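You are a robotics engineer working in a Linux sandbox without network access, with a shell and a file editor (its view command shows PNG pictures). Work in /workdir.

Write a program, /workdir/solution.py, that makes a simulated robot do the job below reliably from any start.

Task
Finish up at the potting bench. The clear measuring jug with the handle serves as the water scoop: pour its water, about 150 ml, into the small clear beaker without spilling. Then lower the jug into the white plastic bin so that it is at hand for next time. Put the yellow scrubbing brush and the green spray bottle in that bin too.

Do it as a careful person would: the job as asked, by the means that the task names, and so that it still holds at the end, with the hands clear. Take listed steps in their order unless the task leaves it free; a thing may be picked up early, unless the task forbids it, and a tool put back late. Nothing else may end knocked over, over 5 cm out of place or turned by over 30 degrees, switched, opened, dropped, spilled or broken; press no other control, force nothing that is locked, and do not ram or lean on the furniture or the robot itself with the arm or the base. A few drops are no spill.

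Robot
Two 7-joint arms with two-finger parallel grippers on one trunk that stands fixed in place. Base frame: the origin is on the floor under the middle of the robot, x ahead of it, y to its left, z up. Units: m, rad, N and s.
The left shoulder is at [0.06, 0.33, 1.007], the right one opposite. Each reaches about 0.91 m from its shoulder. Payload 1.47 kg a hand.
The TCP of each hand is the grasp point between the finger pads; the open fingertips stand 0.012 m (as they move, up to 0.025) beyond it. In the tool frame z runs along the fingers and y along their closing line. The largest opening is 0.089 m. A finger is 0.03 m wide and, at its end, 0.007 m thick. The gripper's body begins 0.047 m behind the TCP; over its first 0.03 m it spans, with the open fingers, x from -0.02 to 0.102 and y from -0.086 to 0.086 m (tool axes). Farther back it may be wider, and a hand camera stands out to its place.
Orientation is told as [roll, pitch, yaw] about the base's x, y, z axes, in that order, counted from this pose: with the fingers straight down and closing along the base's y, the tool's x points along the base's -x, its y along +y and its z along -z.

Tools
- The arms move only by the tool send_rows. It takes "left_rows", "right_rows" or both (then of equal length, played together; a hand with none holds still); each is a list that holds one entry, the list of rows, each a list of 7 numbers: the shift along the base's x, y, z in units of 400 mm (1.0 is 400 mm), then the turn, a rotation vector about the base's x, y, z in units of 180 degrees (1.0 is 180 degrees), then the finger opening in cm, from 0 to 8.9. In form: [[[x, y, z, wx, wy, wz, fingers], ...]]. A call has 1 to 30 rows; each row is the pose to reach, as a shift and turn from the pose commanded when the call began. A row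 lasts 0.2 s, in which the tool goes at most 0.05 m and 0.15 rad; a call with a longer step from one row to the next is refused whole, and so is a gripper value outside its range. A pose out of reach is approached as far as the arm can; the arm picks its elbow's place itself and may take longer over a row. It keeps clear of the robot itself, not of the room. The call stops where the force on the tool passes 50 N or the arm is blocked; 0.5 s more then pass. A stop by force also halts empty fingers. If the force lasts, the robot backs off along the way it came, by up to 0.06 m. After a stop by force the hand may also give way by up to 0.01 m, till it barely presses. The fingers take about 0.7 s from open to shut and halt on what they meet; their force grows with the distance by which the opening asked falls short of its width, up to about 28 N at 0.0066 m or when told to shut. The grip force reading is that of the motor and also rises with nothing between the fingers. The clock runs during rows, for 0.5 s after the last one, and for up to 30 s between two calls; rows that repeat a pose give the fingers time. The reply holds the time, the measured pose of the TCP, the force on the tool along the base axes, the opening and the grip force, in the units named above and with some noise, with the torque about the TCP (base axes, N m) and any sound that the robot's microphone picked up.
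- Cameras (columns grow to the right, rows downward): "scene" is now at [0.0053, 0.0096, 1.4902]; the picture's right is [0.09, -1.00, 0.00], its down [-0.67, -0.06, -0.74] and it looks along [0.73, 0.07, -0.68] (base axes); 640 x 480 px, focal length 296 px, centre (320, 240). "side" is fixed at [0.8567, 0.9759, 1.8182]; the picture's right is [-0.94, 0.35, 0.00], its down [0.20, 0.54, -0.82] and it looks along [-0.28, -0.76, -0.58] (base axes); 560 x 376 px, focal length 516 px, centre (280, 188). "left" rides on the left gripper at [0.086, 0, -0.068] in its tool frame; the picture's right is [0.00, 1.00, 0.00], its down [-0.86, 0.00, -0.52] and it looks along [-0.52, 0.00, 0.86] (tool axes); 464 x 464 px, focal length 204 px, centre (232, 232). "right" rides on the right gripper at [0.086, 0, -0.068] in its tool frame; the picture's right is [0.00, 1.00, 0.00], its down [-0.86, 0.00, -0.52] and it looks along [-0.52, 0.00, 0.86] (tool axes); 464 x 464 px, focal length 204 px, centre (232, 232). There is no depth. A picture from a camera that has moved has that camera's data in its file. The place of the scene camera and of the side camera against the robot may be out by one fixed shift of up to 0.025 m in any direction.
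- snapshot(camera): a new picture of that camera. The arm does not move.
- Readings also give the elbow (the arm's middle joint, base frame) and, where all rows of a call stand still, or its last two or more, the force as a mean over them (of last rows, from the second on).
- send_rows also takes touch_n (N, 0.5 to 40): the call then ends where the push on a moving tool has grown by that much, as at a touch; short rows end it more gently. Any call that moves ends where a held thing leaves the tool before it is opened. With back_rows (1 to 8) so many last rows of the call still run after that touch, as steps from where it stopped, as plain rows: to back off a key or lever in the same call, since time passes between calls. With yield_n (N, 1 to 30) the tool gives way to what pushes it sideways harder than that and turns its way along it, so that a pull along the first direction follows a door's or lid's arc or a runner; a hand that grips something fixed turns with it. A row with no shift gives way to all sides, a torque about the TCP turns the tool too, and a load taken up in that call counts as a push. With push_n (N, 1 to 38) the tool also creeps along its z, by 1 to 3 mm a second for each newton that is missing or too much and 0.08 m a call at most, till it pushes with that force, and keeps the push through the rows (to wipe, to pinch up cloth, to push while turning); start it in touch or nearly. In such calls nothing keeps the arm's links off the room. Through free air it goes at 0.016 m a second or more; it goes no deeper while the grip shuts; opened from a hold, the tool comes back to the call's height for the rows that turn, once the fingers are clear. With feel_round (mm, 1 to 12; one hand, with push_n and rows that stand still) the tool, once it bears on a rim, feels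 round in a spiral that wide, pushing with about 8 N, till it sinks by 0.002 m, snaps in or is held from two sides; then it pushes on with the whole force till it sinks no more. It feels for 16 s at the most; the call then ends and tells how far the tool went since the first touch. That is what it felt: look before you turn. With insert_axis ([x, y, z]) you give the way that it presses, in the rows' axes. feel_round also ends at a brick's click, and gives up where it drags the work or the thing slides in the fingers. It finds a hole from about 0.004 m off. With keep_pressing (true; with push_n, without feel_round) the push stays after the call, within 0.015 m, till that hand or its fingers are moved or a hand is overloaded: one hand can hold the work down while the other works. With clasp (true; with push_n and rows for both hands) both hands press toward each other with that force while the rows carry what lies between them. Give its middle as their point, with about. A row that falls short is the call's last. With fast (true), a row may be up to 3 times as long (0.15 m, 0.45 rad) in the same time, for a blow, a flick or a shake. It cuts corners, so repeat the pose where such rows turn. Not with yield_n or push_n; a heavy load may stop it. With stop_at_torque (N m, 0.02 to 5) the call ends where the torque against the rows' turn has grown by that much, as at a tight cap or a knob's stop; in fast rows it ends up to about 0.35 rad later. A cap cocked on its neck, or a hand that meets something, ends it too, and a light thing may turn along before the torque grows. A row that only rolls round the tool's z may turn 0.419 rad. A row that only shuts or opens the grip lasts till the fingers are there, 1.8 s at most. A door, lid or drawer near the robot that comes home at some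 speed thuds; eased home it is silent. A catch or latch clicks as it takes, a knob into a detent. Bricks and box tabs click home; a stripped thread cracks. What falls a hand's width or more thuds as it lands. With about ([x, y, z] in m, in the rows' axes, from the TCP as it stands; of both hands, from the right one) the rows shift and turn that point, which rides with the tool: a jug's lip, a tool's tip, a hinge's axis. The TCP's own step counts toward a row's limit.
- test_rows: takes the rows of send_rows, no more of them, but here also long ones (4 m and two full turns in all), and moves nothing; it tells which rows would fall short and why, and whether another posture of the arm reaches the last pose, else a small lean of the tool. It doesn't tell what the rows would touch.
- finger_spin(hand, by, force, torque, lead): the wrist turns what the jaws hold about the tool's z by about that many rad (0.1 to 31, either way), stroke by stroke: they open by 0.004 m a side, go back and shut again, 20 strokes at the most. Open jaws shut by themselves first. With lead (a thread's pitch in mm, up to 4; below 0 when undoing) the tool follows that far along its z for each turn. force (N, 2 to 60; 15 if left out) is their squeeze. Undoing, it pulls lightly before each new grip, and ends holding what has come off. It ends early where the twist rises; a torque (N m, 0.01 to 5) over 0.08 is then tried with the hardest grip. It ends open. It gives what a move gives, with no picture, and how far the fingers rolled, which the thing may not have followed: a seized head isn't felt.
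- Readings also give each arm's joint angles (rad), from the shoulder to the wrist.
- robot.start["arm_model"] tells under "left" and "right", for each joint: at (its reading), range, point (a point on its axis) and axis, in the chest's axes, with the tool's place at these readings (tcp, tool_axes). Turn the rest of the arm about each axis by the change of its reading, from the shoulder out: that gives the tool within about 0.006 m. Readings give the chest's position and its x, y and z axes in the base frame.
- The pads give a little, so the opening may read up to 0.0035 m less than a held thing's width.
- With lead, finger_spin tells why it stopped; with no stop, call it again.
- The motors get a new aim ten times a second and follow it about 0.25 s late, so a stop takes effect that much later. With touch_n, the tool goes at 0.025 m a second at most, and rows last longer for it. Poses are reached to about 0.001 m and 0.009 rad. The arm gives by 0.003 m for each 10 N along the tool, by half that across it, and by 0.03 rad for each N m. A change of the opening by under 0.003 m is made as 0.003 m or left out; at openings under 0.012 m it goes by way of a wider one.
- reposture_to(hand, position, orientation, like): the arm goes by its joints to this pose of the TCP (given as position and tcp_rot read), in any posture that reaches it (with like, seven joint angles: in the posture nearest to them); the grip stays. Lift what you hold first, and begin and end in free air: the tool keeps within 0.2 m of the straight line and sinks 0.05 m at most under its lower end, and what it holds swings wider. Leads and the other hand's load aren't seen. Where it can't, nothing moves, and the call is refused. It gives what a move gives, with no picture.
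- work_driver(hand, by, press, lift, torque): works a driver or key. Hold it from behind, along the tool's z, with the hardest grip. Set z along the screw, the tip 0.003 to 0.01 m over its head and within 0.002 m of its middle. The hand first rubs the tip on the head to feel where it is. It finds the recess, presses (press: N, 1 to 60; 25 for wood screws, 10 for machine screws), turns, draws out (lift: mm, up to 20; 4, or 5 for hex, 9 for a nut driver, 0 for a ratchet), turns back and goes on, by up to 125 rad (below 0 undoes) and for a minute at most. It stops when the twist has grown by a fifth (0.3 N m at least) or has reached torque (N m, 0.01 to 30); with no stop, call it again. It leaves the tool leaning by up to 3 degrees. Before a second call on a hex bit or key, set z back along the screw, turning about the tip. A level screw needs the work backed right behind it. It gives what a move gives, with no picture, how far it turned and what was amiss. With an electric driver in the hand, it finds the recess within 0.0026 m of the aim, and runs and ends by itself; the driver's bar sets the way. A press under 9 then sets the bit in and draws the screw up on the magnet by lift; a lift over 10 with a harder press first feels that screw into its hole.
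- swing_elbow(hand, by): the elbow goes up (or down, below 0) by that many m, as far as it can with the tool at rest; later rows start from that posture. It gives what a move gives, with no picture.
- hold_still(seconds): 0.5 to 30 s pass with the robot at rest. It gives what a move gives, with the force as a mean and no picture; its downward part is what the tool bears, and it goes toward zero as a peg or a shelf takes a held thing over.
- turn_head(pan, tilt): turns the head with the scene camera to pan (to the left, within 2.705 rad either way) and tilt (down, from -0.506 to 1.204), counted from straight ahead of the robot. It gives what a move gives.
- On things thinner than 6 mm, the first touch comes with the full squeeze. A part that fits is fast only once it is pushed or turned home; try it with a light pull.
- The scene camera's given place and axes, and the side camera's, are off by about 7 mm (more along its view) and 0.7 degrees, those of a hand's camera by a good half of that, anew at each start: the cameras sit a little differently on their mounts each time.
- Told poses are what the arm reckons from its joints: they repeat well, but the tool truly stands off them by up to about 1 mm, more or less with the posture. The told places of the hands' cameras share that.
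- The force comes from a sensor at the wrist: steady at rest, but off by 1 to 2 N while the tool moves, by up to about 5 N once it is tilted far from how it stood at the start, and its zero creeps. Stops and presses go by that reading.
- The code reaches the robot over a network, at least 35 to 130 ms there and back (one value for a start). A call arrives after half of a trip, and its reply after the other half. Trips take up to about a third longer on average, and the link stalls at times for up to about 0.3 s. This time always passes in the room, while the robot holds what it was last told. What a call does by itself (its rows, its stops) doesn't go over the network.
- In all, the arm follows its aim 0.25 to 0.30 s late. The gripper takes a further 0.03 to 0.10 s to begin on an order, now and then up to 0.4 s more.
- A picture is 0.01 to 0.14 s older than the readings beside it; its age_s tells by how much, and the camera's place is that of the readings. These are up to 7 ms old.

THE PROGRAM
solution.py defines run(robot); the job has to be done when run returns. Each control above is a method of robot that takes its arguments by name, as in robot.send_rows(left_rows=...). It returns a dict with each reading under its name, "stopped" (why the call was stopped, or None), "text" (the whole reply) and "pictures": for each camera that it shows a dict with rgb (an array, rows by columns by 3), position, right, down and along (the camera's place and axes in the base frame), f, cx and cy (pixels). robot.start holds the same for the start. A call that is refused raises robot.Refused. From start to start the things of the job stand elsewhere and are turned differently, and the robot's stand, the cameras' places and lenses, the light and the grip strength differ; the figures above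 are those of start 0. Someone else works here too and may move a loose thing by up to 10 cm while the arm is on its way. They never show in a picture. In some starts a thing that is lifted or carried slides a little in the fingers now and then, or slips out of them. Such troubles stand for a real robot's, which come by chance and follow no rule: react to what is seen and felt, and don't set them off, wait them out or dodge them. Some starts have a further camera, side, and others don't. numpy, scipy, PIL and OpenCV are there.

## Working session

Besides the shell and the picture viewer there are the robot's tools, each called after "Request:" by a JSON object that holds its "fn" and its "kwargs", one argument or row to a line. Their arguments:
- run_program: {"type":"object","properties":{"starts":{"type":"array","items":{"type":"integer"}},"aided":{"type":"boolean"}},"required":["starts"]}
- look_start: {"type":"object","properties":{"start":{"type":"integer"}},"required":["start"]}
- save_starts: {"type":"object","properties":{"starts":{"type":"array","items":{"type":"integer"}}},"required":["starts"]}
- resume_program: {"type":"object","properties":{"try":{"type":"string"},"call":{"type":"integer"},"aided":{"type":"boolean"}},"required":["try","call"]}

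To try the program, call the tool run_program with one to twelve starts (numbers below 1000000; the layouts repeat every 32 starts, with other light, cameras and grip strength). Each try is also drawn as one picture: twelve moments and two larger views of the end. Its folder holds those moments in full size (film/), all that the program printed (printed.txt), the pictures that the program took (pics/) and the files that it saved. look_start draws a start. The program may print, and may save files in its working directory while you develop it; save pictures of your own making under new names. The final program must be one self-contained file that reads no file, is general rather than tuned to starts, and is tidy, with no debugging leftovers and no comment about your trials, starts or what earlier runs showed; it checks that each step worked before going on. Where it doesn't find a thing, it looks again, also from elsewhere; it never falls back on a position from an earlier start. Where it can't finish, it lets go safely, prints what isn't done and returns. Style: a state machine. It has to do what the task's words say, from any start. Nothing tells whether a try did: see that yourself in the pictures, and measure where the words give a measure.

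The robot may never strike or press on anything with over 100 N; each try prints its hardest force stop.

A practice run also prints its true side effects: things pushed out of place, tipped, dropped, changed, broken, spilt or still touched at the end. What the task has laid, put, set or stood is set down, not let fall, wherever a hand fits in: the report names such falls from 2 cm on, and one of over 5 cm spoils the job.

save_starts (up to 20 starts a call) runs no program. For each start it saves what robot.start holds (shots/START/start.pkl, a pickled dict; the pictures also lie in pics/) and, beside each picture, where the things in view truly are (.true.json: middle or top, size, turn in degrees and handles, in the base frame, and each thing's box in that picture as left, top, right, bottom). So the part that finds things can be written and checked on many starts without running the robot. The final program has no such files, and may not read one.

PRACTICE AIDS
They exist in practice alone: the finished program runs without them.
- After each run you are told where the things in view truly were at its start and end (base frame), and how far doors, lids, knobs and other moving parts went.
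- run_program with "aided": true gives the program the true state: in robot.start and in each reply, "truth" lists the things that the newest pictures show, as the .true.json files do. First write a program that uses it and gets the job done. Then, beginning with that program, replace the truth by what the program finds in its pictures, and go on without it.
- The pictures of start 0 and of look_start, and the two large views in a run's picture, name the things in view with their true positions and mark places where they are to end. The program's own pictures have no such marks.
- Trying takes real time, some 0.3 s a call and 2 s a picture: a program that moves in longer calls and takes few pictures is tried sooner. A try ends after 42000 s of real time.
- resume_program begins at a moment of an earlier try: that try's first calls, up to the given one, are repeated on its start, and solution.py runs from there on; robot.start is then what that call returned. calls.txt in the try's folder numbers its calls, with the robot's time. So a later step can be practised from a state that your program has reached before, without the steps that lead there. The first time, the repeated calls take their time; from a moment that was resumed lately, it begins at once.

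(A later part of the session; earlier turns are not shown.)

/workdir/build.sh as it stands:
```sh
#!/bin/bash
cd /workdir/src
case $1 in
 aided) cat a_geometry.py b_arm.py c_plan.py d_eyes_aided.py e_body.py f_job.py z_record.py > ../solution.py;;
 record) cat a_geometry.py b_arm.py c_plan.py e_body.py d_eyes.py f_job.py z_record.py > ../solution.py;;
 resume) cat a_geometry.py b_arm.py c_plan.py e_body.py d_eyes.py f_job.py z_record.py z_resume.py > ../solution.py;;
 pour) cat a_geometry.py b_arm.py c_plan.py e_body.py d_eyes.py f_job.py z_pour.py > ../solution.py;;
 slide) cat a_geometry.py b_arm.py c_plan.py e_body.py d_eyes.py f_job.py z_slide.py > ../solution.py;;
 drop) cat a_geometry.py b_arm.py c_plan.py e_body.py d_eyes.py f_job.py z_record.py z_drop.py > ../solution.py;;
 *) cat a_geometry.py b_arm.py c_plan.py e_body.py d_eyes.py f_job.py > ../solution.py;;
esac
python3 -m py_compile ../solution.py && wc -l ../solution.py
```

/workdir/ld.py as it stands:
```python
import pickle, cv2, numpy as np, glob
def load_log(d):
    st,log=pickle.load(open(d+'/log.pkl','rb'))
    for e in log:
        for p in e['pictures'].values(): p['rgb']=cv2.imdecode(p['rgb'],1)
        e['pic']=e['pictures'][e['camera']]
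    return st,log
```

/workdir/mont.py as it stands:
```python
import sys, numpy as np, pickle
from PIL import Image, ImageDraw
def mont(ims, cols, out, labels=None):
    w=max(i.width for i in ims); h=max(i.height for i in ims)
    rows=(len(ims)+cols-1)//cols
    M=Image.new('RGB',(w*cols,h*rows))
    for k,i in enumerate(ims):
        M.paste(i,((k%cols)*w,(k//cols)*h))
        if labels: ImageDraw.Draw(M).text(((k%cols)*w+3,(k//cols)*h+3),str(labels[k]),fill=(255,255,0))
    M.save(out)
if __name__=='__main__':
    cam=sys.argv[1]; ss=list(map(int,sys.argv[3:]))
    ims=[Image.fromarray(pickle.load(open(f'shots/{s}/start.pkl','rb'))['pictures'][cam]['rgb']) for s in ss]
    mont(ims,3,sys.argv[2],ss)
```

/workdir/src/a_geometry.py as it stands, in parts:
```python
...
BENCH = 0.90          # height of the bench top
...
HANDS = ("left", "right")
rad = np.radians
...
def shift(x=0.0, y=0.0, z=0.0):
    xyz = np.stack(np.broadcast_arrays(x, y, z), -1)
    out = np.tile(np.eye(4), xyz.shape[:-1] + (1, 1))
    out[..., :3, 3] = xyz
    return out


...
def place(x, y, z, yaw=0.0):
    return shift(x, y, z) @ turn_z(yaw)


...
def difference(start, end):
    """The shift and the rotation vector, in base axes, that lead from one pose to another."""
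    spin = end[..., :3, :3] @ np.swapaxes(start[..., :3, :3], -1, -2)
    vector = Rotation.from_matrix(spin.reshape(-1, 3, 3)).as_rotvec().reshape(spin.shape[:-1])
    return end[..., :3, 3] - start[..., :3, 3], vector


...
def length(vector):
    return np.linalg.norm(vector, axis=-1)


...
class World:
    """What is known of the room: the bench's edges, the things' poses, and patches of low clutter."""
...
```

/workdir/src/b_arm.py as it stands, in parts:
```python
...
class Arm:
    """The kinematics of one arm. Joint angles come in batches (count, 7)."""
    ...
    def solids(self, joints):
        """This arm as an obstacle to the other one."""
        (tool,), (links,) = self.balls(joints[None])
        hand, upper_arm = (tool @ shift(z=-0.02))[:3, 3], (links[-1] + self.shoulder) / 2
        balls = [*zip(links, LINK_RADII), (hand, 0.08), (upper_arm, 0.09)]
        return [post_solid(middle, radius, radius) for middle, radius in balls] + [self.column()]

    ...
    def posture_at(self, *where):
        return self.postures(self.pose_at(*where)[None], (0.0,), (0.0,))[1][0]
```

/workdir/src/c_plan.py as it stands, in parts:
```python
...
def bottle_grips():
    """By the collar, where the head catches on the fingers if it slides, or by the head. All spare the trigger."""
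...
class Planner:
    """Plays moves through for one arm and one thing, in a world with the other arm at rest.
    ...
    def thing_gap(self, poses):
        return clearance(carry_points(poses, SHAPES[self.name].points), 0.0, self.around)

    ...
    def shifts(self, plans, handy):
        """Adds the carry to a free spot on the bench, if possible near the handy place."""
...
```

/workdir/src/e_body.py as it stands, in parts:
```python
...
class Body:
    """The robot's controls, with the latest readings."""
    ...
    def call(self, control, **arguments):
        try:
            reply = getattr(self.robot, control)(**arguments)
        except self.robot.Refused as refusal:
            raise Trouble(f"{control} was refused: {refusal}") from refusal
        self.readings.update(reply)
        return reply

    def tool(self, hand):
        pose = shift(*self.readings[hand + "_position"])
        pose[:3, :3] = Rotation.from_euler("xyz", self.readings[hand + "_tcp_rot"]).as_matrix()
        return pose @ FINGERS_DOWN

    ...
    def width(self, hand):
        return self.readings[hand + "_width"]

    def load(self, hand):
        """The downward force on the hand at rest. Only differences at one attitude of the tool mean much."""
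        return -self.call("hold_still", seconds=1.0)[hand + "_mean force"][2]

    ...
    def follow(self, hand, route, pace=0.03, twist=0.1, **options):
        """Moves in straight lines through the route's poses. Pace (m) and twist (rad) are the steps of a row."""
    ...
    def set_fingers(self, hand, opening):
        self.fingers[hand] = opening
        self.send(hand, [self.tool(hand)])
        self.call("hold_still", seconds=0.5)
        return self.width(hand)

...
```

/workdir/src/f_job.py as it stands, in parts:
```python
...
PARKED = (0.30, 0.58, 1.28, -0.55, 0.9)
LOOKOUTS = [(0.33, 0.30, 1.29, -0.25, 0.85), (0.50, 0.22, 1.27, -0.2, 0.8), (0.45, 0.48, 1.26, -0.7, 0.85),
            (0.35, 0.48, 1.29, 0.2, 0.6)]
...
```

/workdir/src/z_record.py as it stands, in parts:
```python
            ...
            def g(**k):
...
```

View /workdir/v/a.png

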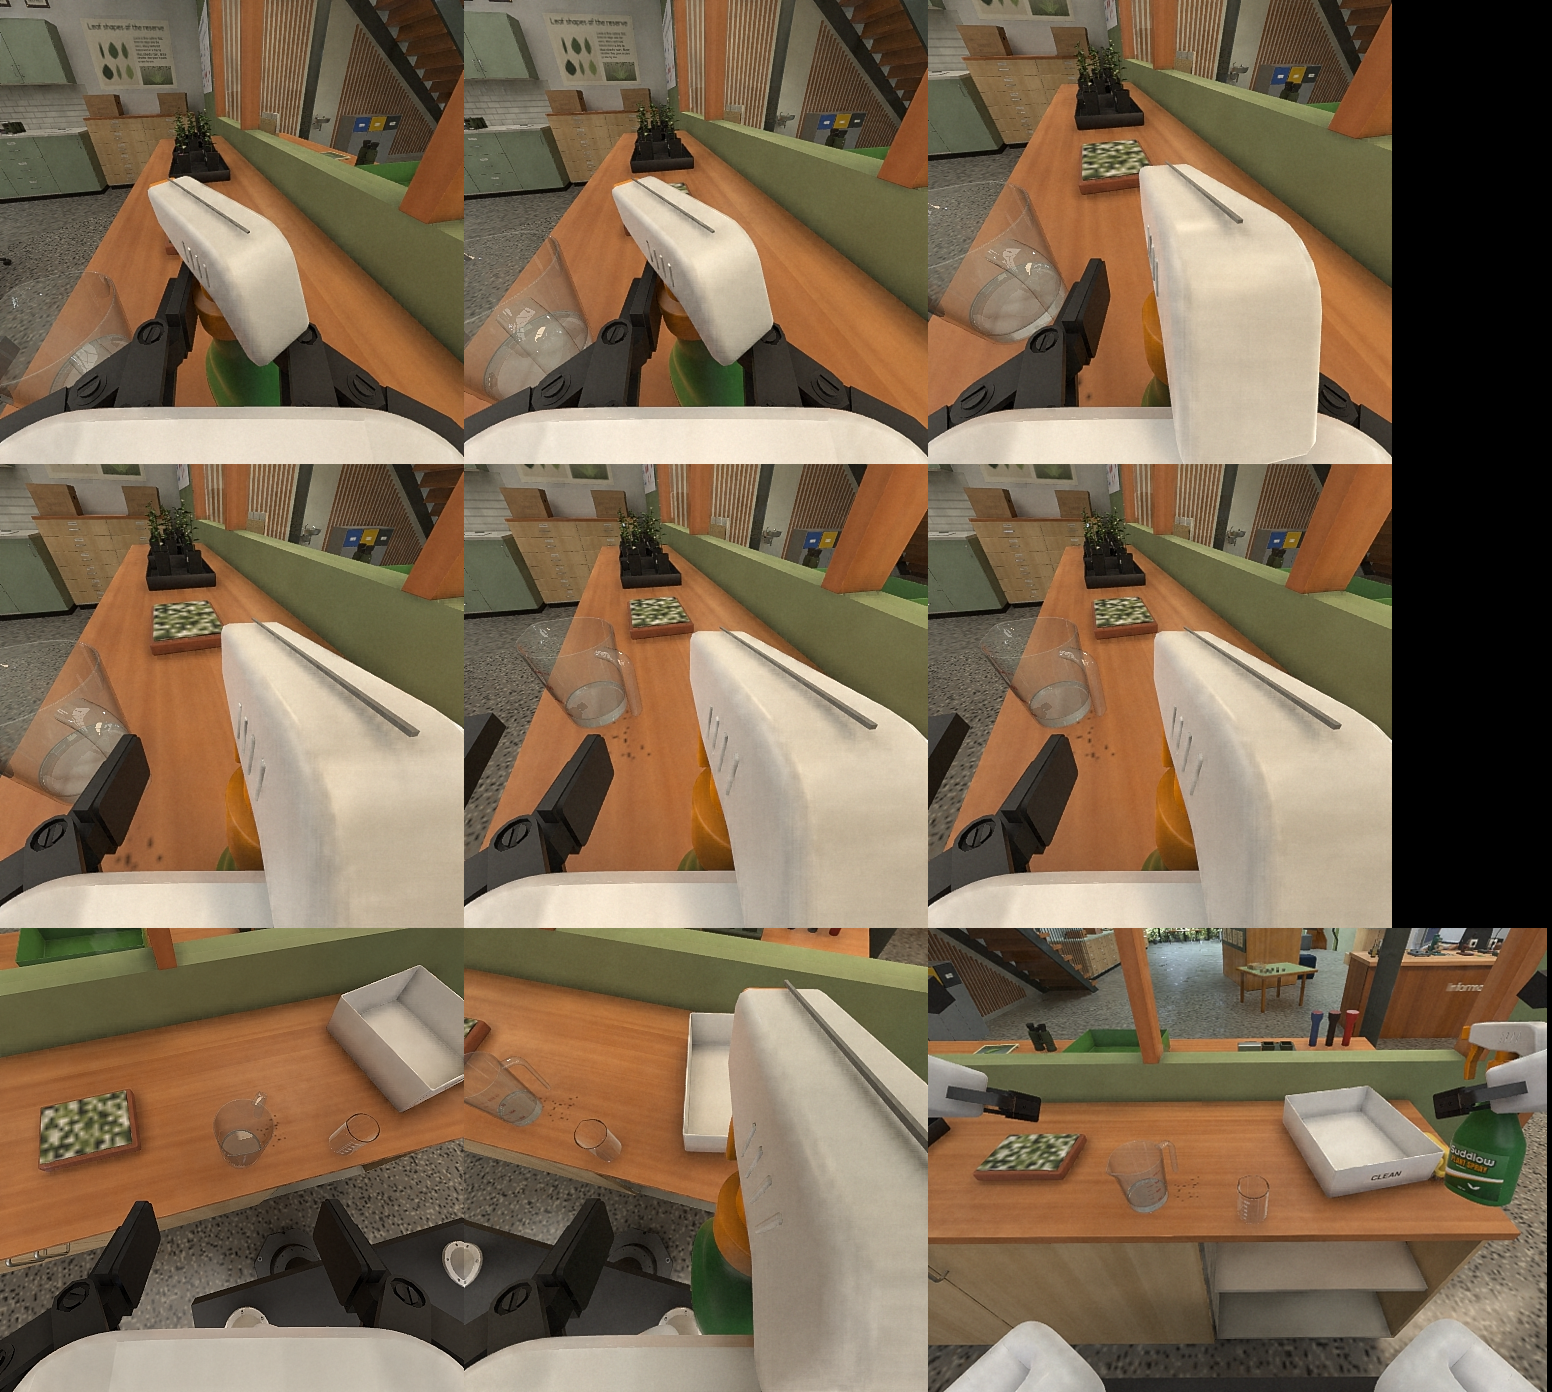

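```bash
cd /workdir && cat > src/z_unhook.py <<'EOF'


def run(robot):
    import json
    exp = json.load(open("/workdir/exp2.json"))
    np.set_printoptions(precision=3, suppress=True, linewidth=200)
    body = Body.__new__(Body); body.robot = robot; body.readings = dict(robot.start); hand = exp["hand"]
    body.fingers = {h: 0.0 for h in HANDS}
    def truth(label):
        r = body.call("snapshot", camera=hand); t = next((x for x in r.get("truth") or [] if x["name"] == "plant mister"), None)
        print(f"   {label} t={body.readings['time_s']:.0f} w={1000*body.width(hand):.0f}", t and (t["centre"], "yaw", t["yaw"], "tilt", t.get("tilt"), "foot", t.get("foot_top_z")), "F", body.readings[hand + "_contact_force"], "tool", body.tool(hand)[:3, 3])
    truth("borne")
    x, y, z, yaw = exp["goal"]; goal = place(x, y, z - 0.1125, rad(yaw)) @ shift(0.0075, 0, 0)
    grips = [g for g in bottle_grips() if g.catches and abs(round(np.degrees(np.arctan2(-g.tool[1, 2], -g.tool[0, 2])))) == exp["around"]]
    grip = min(grips, key=lambda g: length(difference(goal @ g.tool, body.tool(hand))[1]))
    back = goal[:3, :3] @ grip.way_out
    print("to grip", difference(body.tool(hand), goal @ grip.tool), "back", back)
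    def go(pose, label, **k):
        try: body.follow(hand, [pose], **k)
        except Trouble as trouble: print("   stop", label, str(trouble)[:60])
        truth(label)
    for step in exp["steps"]:
        if step[0] == "loosen": body.set_fingers(hand, body.width(hand) + step[1]); truth("loosened")
        if step[0] == "open": body.set_fingers(hand, step[1]); truth("opened")
        if step[0] == "duck": go(shift(*(back * step[2] - (0, 0, step[1]))) @ goal @ grip.tool, "ducked", pace=0.003, twist=0.03, touch_n=9)
        if step[0] == "move": go(shift(*(back * step[2] - (0, 0, step[1]))) @ body.tool(hand), "moved", pace=0.005, touch_n=step[3])
EOF
sed -i 's# drop) cat# unhook) cat a_geometry.py b_arm.py c_plan.py e_body.py d_eyes.py f_job.py z_unhook.py > ../solution.py;;\n drop) cat#' build.sh && ./build.sh unhook
echo '{"hand":"right","goal":[0.666,0.166,1.012,-60],"around":45,"steps":[["loosen",0.006],["duck",0.008,0.0],["open",0.056],["move",0,0.025,4],["move",0,0.025,4]]}' > exp2.json; grep -n "HALF_OPEN\b.*=" src/a_geometry.py src/b_arm.py | head; sed -n '/^def bottle/,/^SHAPES/p' src/a_geometry.py | head -40; grep -n '"bottle"' src/a_geometry.py
```

```text
2108 ../solution.py
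src/b_arm.py:19:HALF_OPEN, WIDE_OPEN = 0.056, 0.089
def bottle_shape():
    """The nozzle and the trigger are at -x."""
    body = np.vstack([ring(0, 0.038, 0.023), ring(0.008, 0.041, 0.026), ring(0.06, 0.041, 0.026)])
    shoulder = np.vstack([ring(0.07, 0.041, 0.026), ring(0.085, 0.037, 0.024), ring(0.13, 0.0135)])
    neck = np.vstack([ring(0.13, 0.0135), ring(0.152, 0.0135)])
    collar = np.vstack([ring(0.152, 0.0165), ring(0.172, 0.0165), ring(0.186, 0.013)])
    trigger = prism([(-0.034, 0.194), (-0.042, 0.194), (-0.047, 0.168), (-0.045, 0.149), (-0.04, 0.149)], 0.0045)
    nozzle = prism([(-0.057, 0.204), (-0.057, 0.221), (-0.044, 0.221), (-0.044, 0.204)], 0.0085)
    head = prism([(-0.043, 0.224), (0.022, 0.222), (0.033, 0.214), (0.036, 0.187), (-0.015, 0.19),
                  (-0.043, 0.198)], 0.012)
    tail = prism([(0.033, 0.214), (0.041, 0.179), (0.036, 0.177), (0.02, 0.187)], 0.012)
    parts = [("printed", body), ("green", shoulder), ("green", neck), ("orange", collar), ("orange", trigger),
             ("orange", nozzle), ("white", head), ("white", tail)]
    solids = [((0, 0, 0.05), (0.042, 0.027, 0.05), 0.022), ((0, 0, 0.125), (0.028, 0.02, 0.025), 0.018),
              ((-0.0075, 0, 0.187), (0.05, 0.016, 0.038), 0.005)]
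    points = hull_points([part for _, part in parts], 70)
    return Shape("spray bottle", 0.225, solids, points, parts, turn_x(rad([-95, 95])))


def bin_shape():
    (a, b), h = BIN_HALF, BIN_HEIGHT / 2
    walls = [((side * (a - 0.003), 0, h), (0.003, b, h), 0.0) for side in (-1, 1)]
    walls += [((0, side * (b - 0.003), h), (a, 0.003, h), 0.0) for side in (-1, 1)]
    edges = [line([(a, b, z), (-a, b, z), (-a, -b, z), (a, -b, z), (a, b, z)], 0.04) for z in (0, BIN_HEIGHT)]
    return Shape("bin", BIN_HEIGHT, walls, np.vstack(edges), [("white", np.vstack(edges))])


def beaker_shape():
    points = np.vstack([ring(0, BEAKER_RIM), ring(BEAKER_HEIGHT, BEAKER_RIM)])
    solids = [((0, 0, BEAKER_HEIGHT / 2), (0.037, 0.037, BEAKER_HEIGHT / 2), 0.037)]
    return Shape("beaker", BEAKER_HEIGHT, solids, points)


SHAPES = {"bin": bin_shape(), "brush": brush_shape(), "bottle": bottle_shape(), "jug": jug_shape(),
241:SHAPES = {"bin": bin_shape(), "brush": brush_shape(), "bottle": bottle_shape(), "jug": jug_shape(),
```

Request:
{"fn": "resume_program", "kwargs": {
  "try": "038_start1",
  "call": 329,
  "aided": true
}}

```text
start 1: the program ran to its end; ended at 496 s after 13 calls; force stops 0; side effects: linen basket was pushed out of place; plant mister is still touched; picture: runs/039_start1/film.png
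truly, at the start (base frame, m): measuring jug middle [0.522, 0.221, 0.972], turned -42.0 degrees; lab beaker middle [0.47, -0.03, 0.947], turned -121.0 degrees; linen basket middle [0.751, -0.135, 0.95], turned -94.0 degrees; bench brush middle [0.607, -0.434, 0.942], turned -10.0 degrees; plant mister middle [0.775, 0.194, 1.012], turned -126.0 degrees
truly, at the end (base frame, m): measuring jug middle [0.522, 0.221, 0.972], turned -42.0 degrees; lab beaker middle [0.453, -0.036, 0.947], turned -139.0 degrees; linen basket middle [0.712, -0.332, 0.95], turned -74.0 degrees; bench brush middle [0.643, -0.538, 0.942], turned 12.0 degrees; plant mister middle [0.641, 0.111, 1.015], turned -93.0 degrees; plant mister trigger middle [0.647, 0.152, 1.077], turned to -0.0 degrees (shut 0.0, open 20.0)
truly, parts that move: plant mister trigger turns from 0 (shut) to 20 (open) degrees: -0 at the start, -0 to -0 on the way, -0 at the end
   borne t=485 w=34 ([0.678, 0.148, 1.014], 'yaw', -67.0, 'tilt', 6, 'foot', [0.896, 1.132]) F [0.5, -0.1, -0.6] tool [0.674 0.139 1.072]
to grip (array([-0.007,  0.012, -0.019]), array([-0.175,  0.008, -0.063])) back [-0.253 -0.945  0.208]
   loosened t=488 w=40 ([0.679, 0.147, 1.014], 'yaw', -67.0, 'tilt', 5, 'foot', [0.897, 1.131]) F [0.4, 0.1, -2.3] tool [0.674 0.138 1.072]
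   ducked t=490 w=40 ([0.667, 0.151, 1.015], 'yaw', -77.0, 'tilt', 10, 'foot', [0.895, 1.135]) F [0.8, -0.9, 2.7] tool [0.666 0.15  1.045]
   opened t=492 w=56 ([0.657, 0.151, 1.014], 'yaw', -82.0, 'tilt', 10, 'foot', [0.895, 1.133]) F [0.9, -0.1, -2.5] tool [0.666 0.15  1.045]
   stop moved the right hand was stopped: stopped in row 6 (right hand): t
   moved t=495 w=56 ([0.644, 0.121, 1.014], 'yaw', -93.0, 'tilt', 8, 'foot', [0.896, 1.133]) F [0.1, -0.4, -0.6] tool [0.66  0.128 1.05 ]
   stop moved the right hand was stopped: stopped in row 4 (right hand): t
   moved t=496 w=56 ([0.641, 0.111, 1.015], 'yaw', -93.0, 'tilt', 10, 'foot', [0.895, 1.135]) F [0.2, -0.1, -1.5] tool [0.659 0.122 1.051]
```

```bash
cd /workdir && ls runs/039_start1/pics | grep png; python3 - <<'EOF'
from PIL import Image
import glob
fs=sorted(glob.glob('runs/039_start1/pics/*_right.png'))[-6:]
W=Image.new('RGB',(464*3,464*2))
for i,f in enumerate(fs): W.paste(Image.open(f).convert('RGB'),((i%3)*464,(i//3)*464))
W.save('v/a.png')
EOF
```

```text
370_right.png
371_right.png
375_right.png
377_right.png
380_right.png
382_right.png
384_right.png
```

View /workdir/v/a.png

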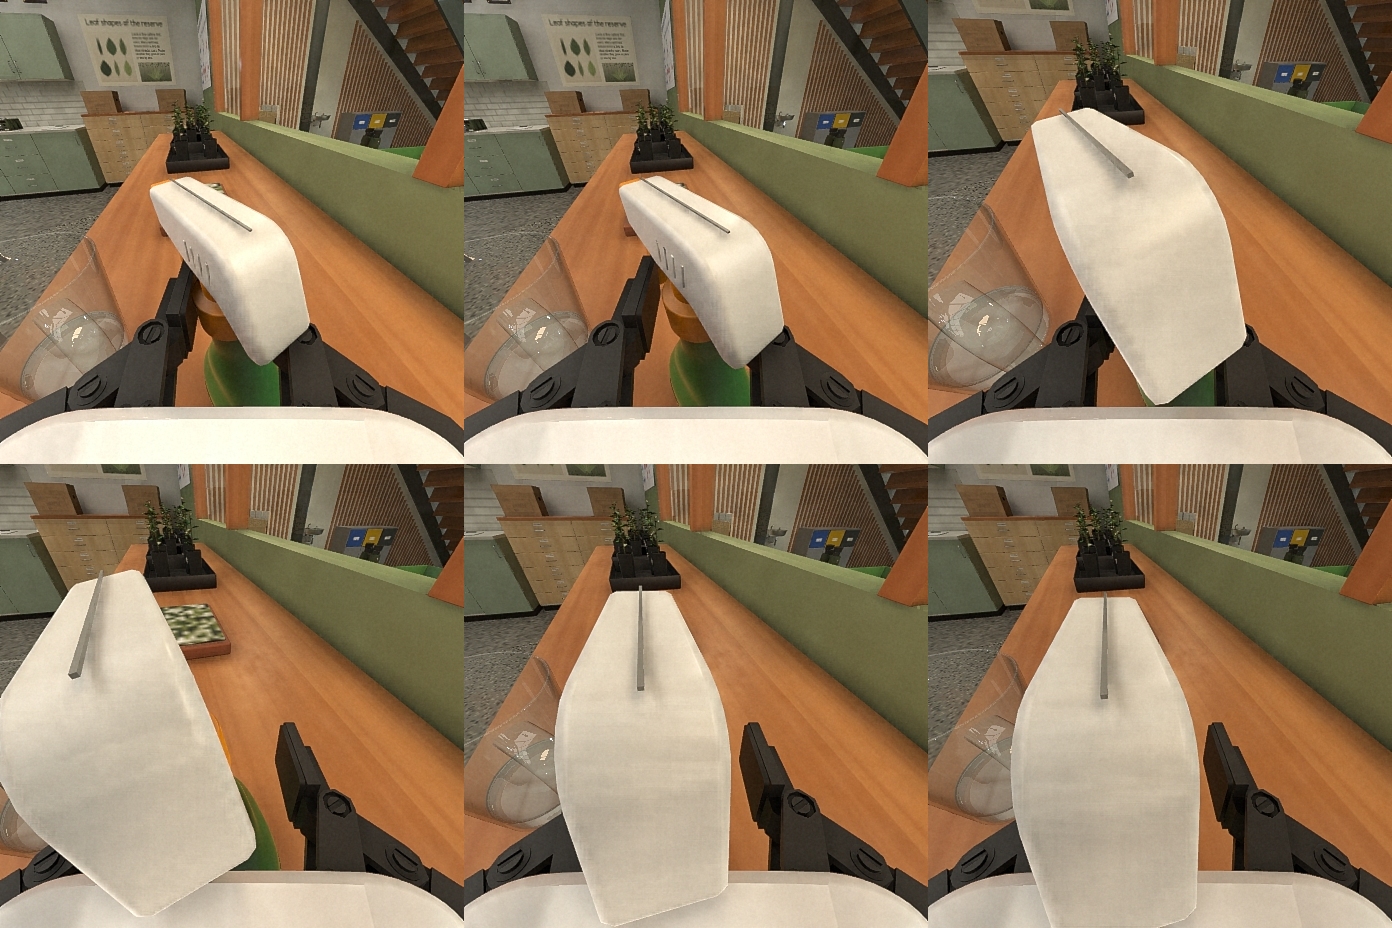

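View /workdir/runs/039_start1/film.png

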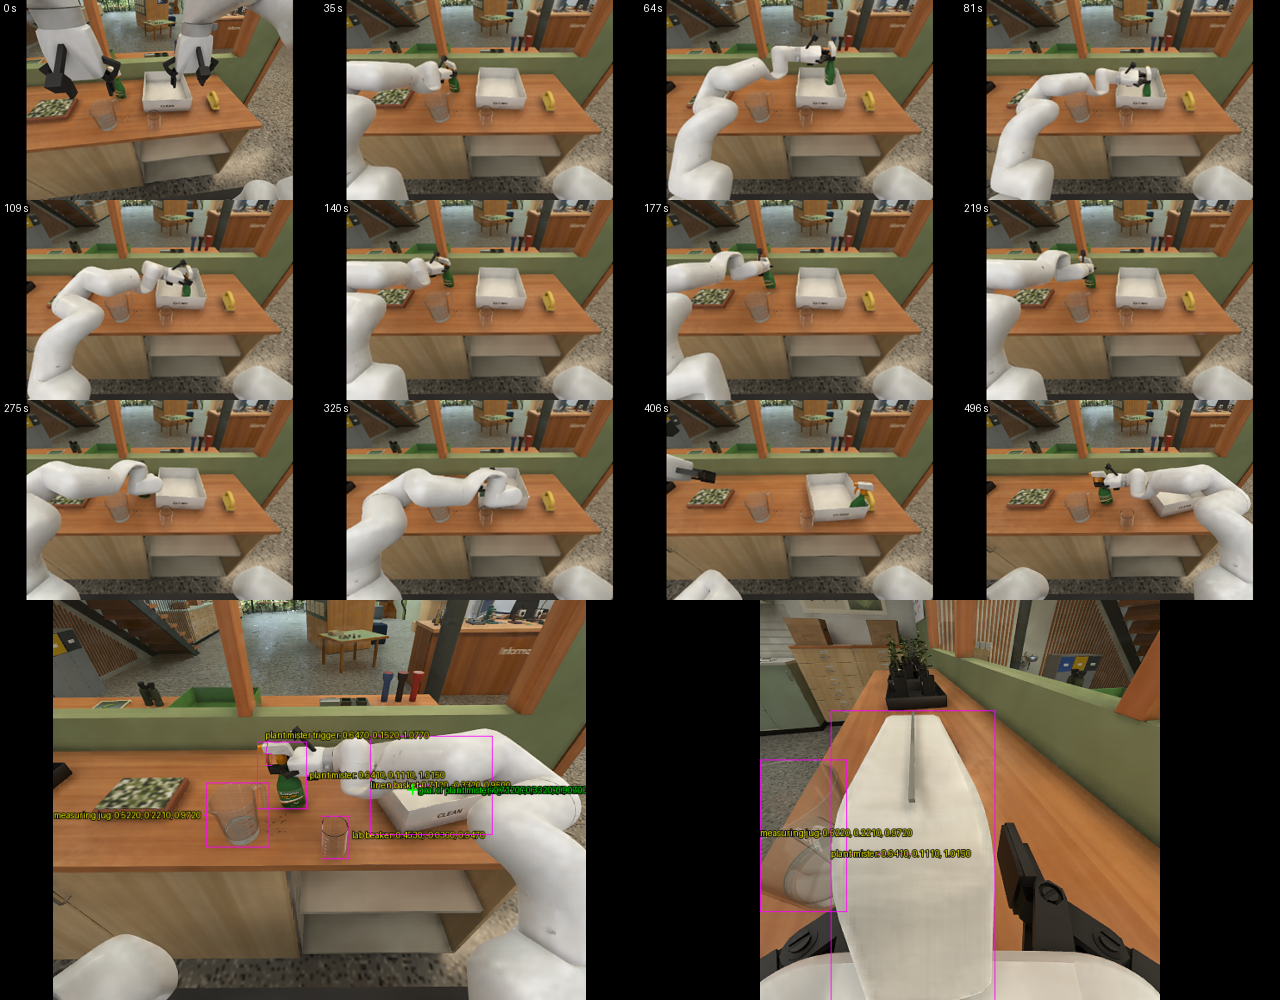

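```bash
cd /workdir && echo '{"hand":"right","goal":[0.666,0.166,1.012,-60],"around":45,"steps":[["loosen",0.006],["duck",0.011,0.015],["open",0.056],["move",0,0.025,4],["move",0,0.025,4]]}' > exp2.json
```

```text
(no output)
```

Request:
{"fn": "resume_program", "kwargs": {
  "try": "038_start1",
  "call": 329,
  "aided": true
}}

```text
start 1: the program ran to its end; ended at 496 s after 13 calls; force stops 0; side effects: linen basket was pushed out of place; plant mister is still touched; plant mister trigger is still touched; picture: runs/040_start1/film.png
truly, at the start (base frame, m): measuring jug middle [0.522, 0.221, 0.972], turned -42.0 degrees; lab beaker middle [0.47, -0.03, 0.947], turned -121.0 degrees; linen basket middle [0.751, -0.135, 0.95], turned -94.0 degrees; bench brush middle [0.607, -0.434, 0.942], turned -10.0 degrees; plant mister middle [0.775, 0.194, 1.012], turned -126.0 degrees
truly, at the end (base frame, m): measuring jug middle [0.522, 0.221, 0.972], turned -42.0 degrees; lab beaker middle [0.453, -0.036, 0.947], turned -139.0 degrees; linen basket middle [0.712, -0.332, 0.95], turned -74.0 degrees; bench brush middle [0.643, -0.538, 0.942], turned 12.0 degrees; plant mister middle [0.647, 0.066, 1.015], turned -75.0 degrees; plant mister trigger middle [0.637, 0.112, 1.073], turned to -0.0 degrees (shut 0.0, open 20.0)
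truly, parts that move: plant mister trigger turns from 0 (shut) to 20 (open) degrees: -0 at the start, -0 to -0 on the way, -0 at the end
   borne t=485 w=34 ([0.678, 0.148, 1.014], 'yaw', -67.0, 'tilt', 6, 'foot', [0.896, 1.132]) F [0.5, -0.1, -0.6] tool [0.674 0.139 1.072]
to grip (array([-0.007,  0.011, -0.019]), array([-0.175,  0.008, -0.062])) back [-0.253 -0.945  0.208]
   loosened t=488 w=40 ([0.679, 0.147, 1.014], 'yaw', -67.0, 'tilt', 5, 'foot', [0.897, 1.131]) F [0.4, 0.1, -2.2] tool [0.674 0.139 1.072]
   ducked t=490 w=40 ([0.665, 0.142, 1.014], 'yaw', -72.0, 'tilt', 11, 'foot', [0.896, 1.133]) F [1.4, -0.3, 2.5] tool [0.663 0.135 1.046]
   opened t=492 w=56 ([0.667, 0.134, 1.014], 'yaw', -73.0, 'tilt', 9, 'foot', [0.897, 1.131]) F [0.7, 0.6, -3.3] tool [0.663 0.136 1.044]
   moved t=494 w=56 ([0.654, 0.1, 1.014], 'yaw', -75.0, 'tilt', 8, 'foot', [0.896, 1.133]) F [0.2, 0.7, -3.9] tool [0.656 0.113 1.05 ]
   moved t=496 w=56 ([0.646, 0.066, 1.015], 'yaw', -75.0, 'tilt', 15, 'foot', [0.893, 1.137]) F [0.3, 0.4, -4.8] tool [0.65  0.089 1.055]
```

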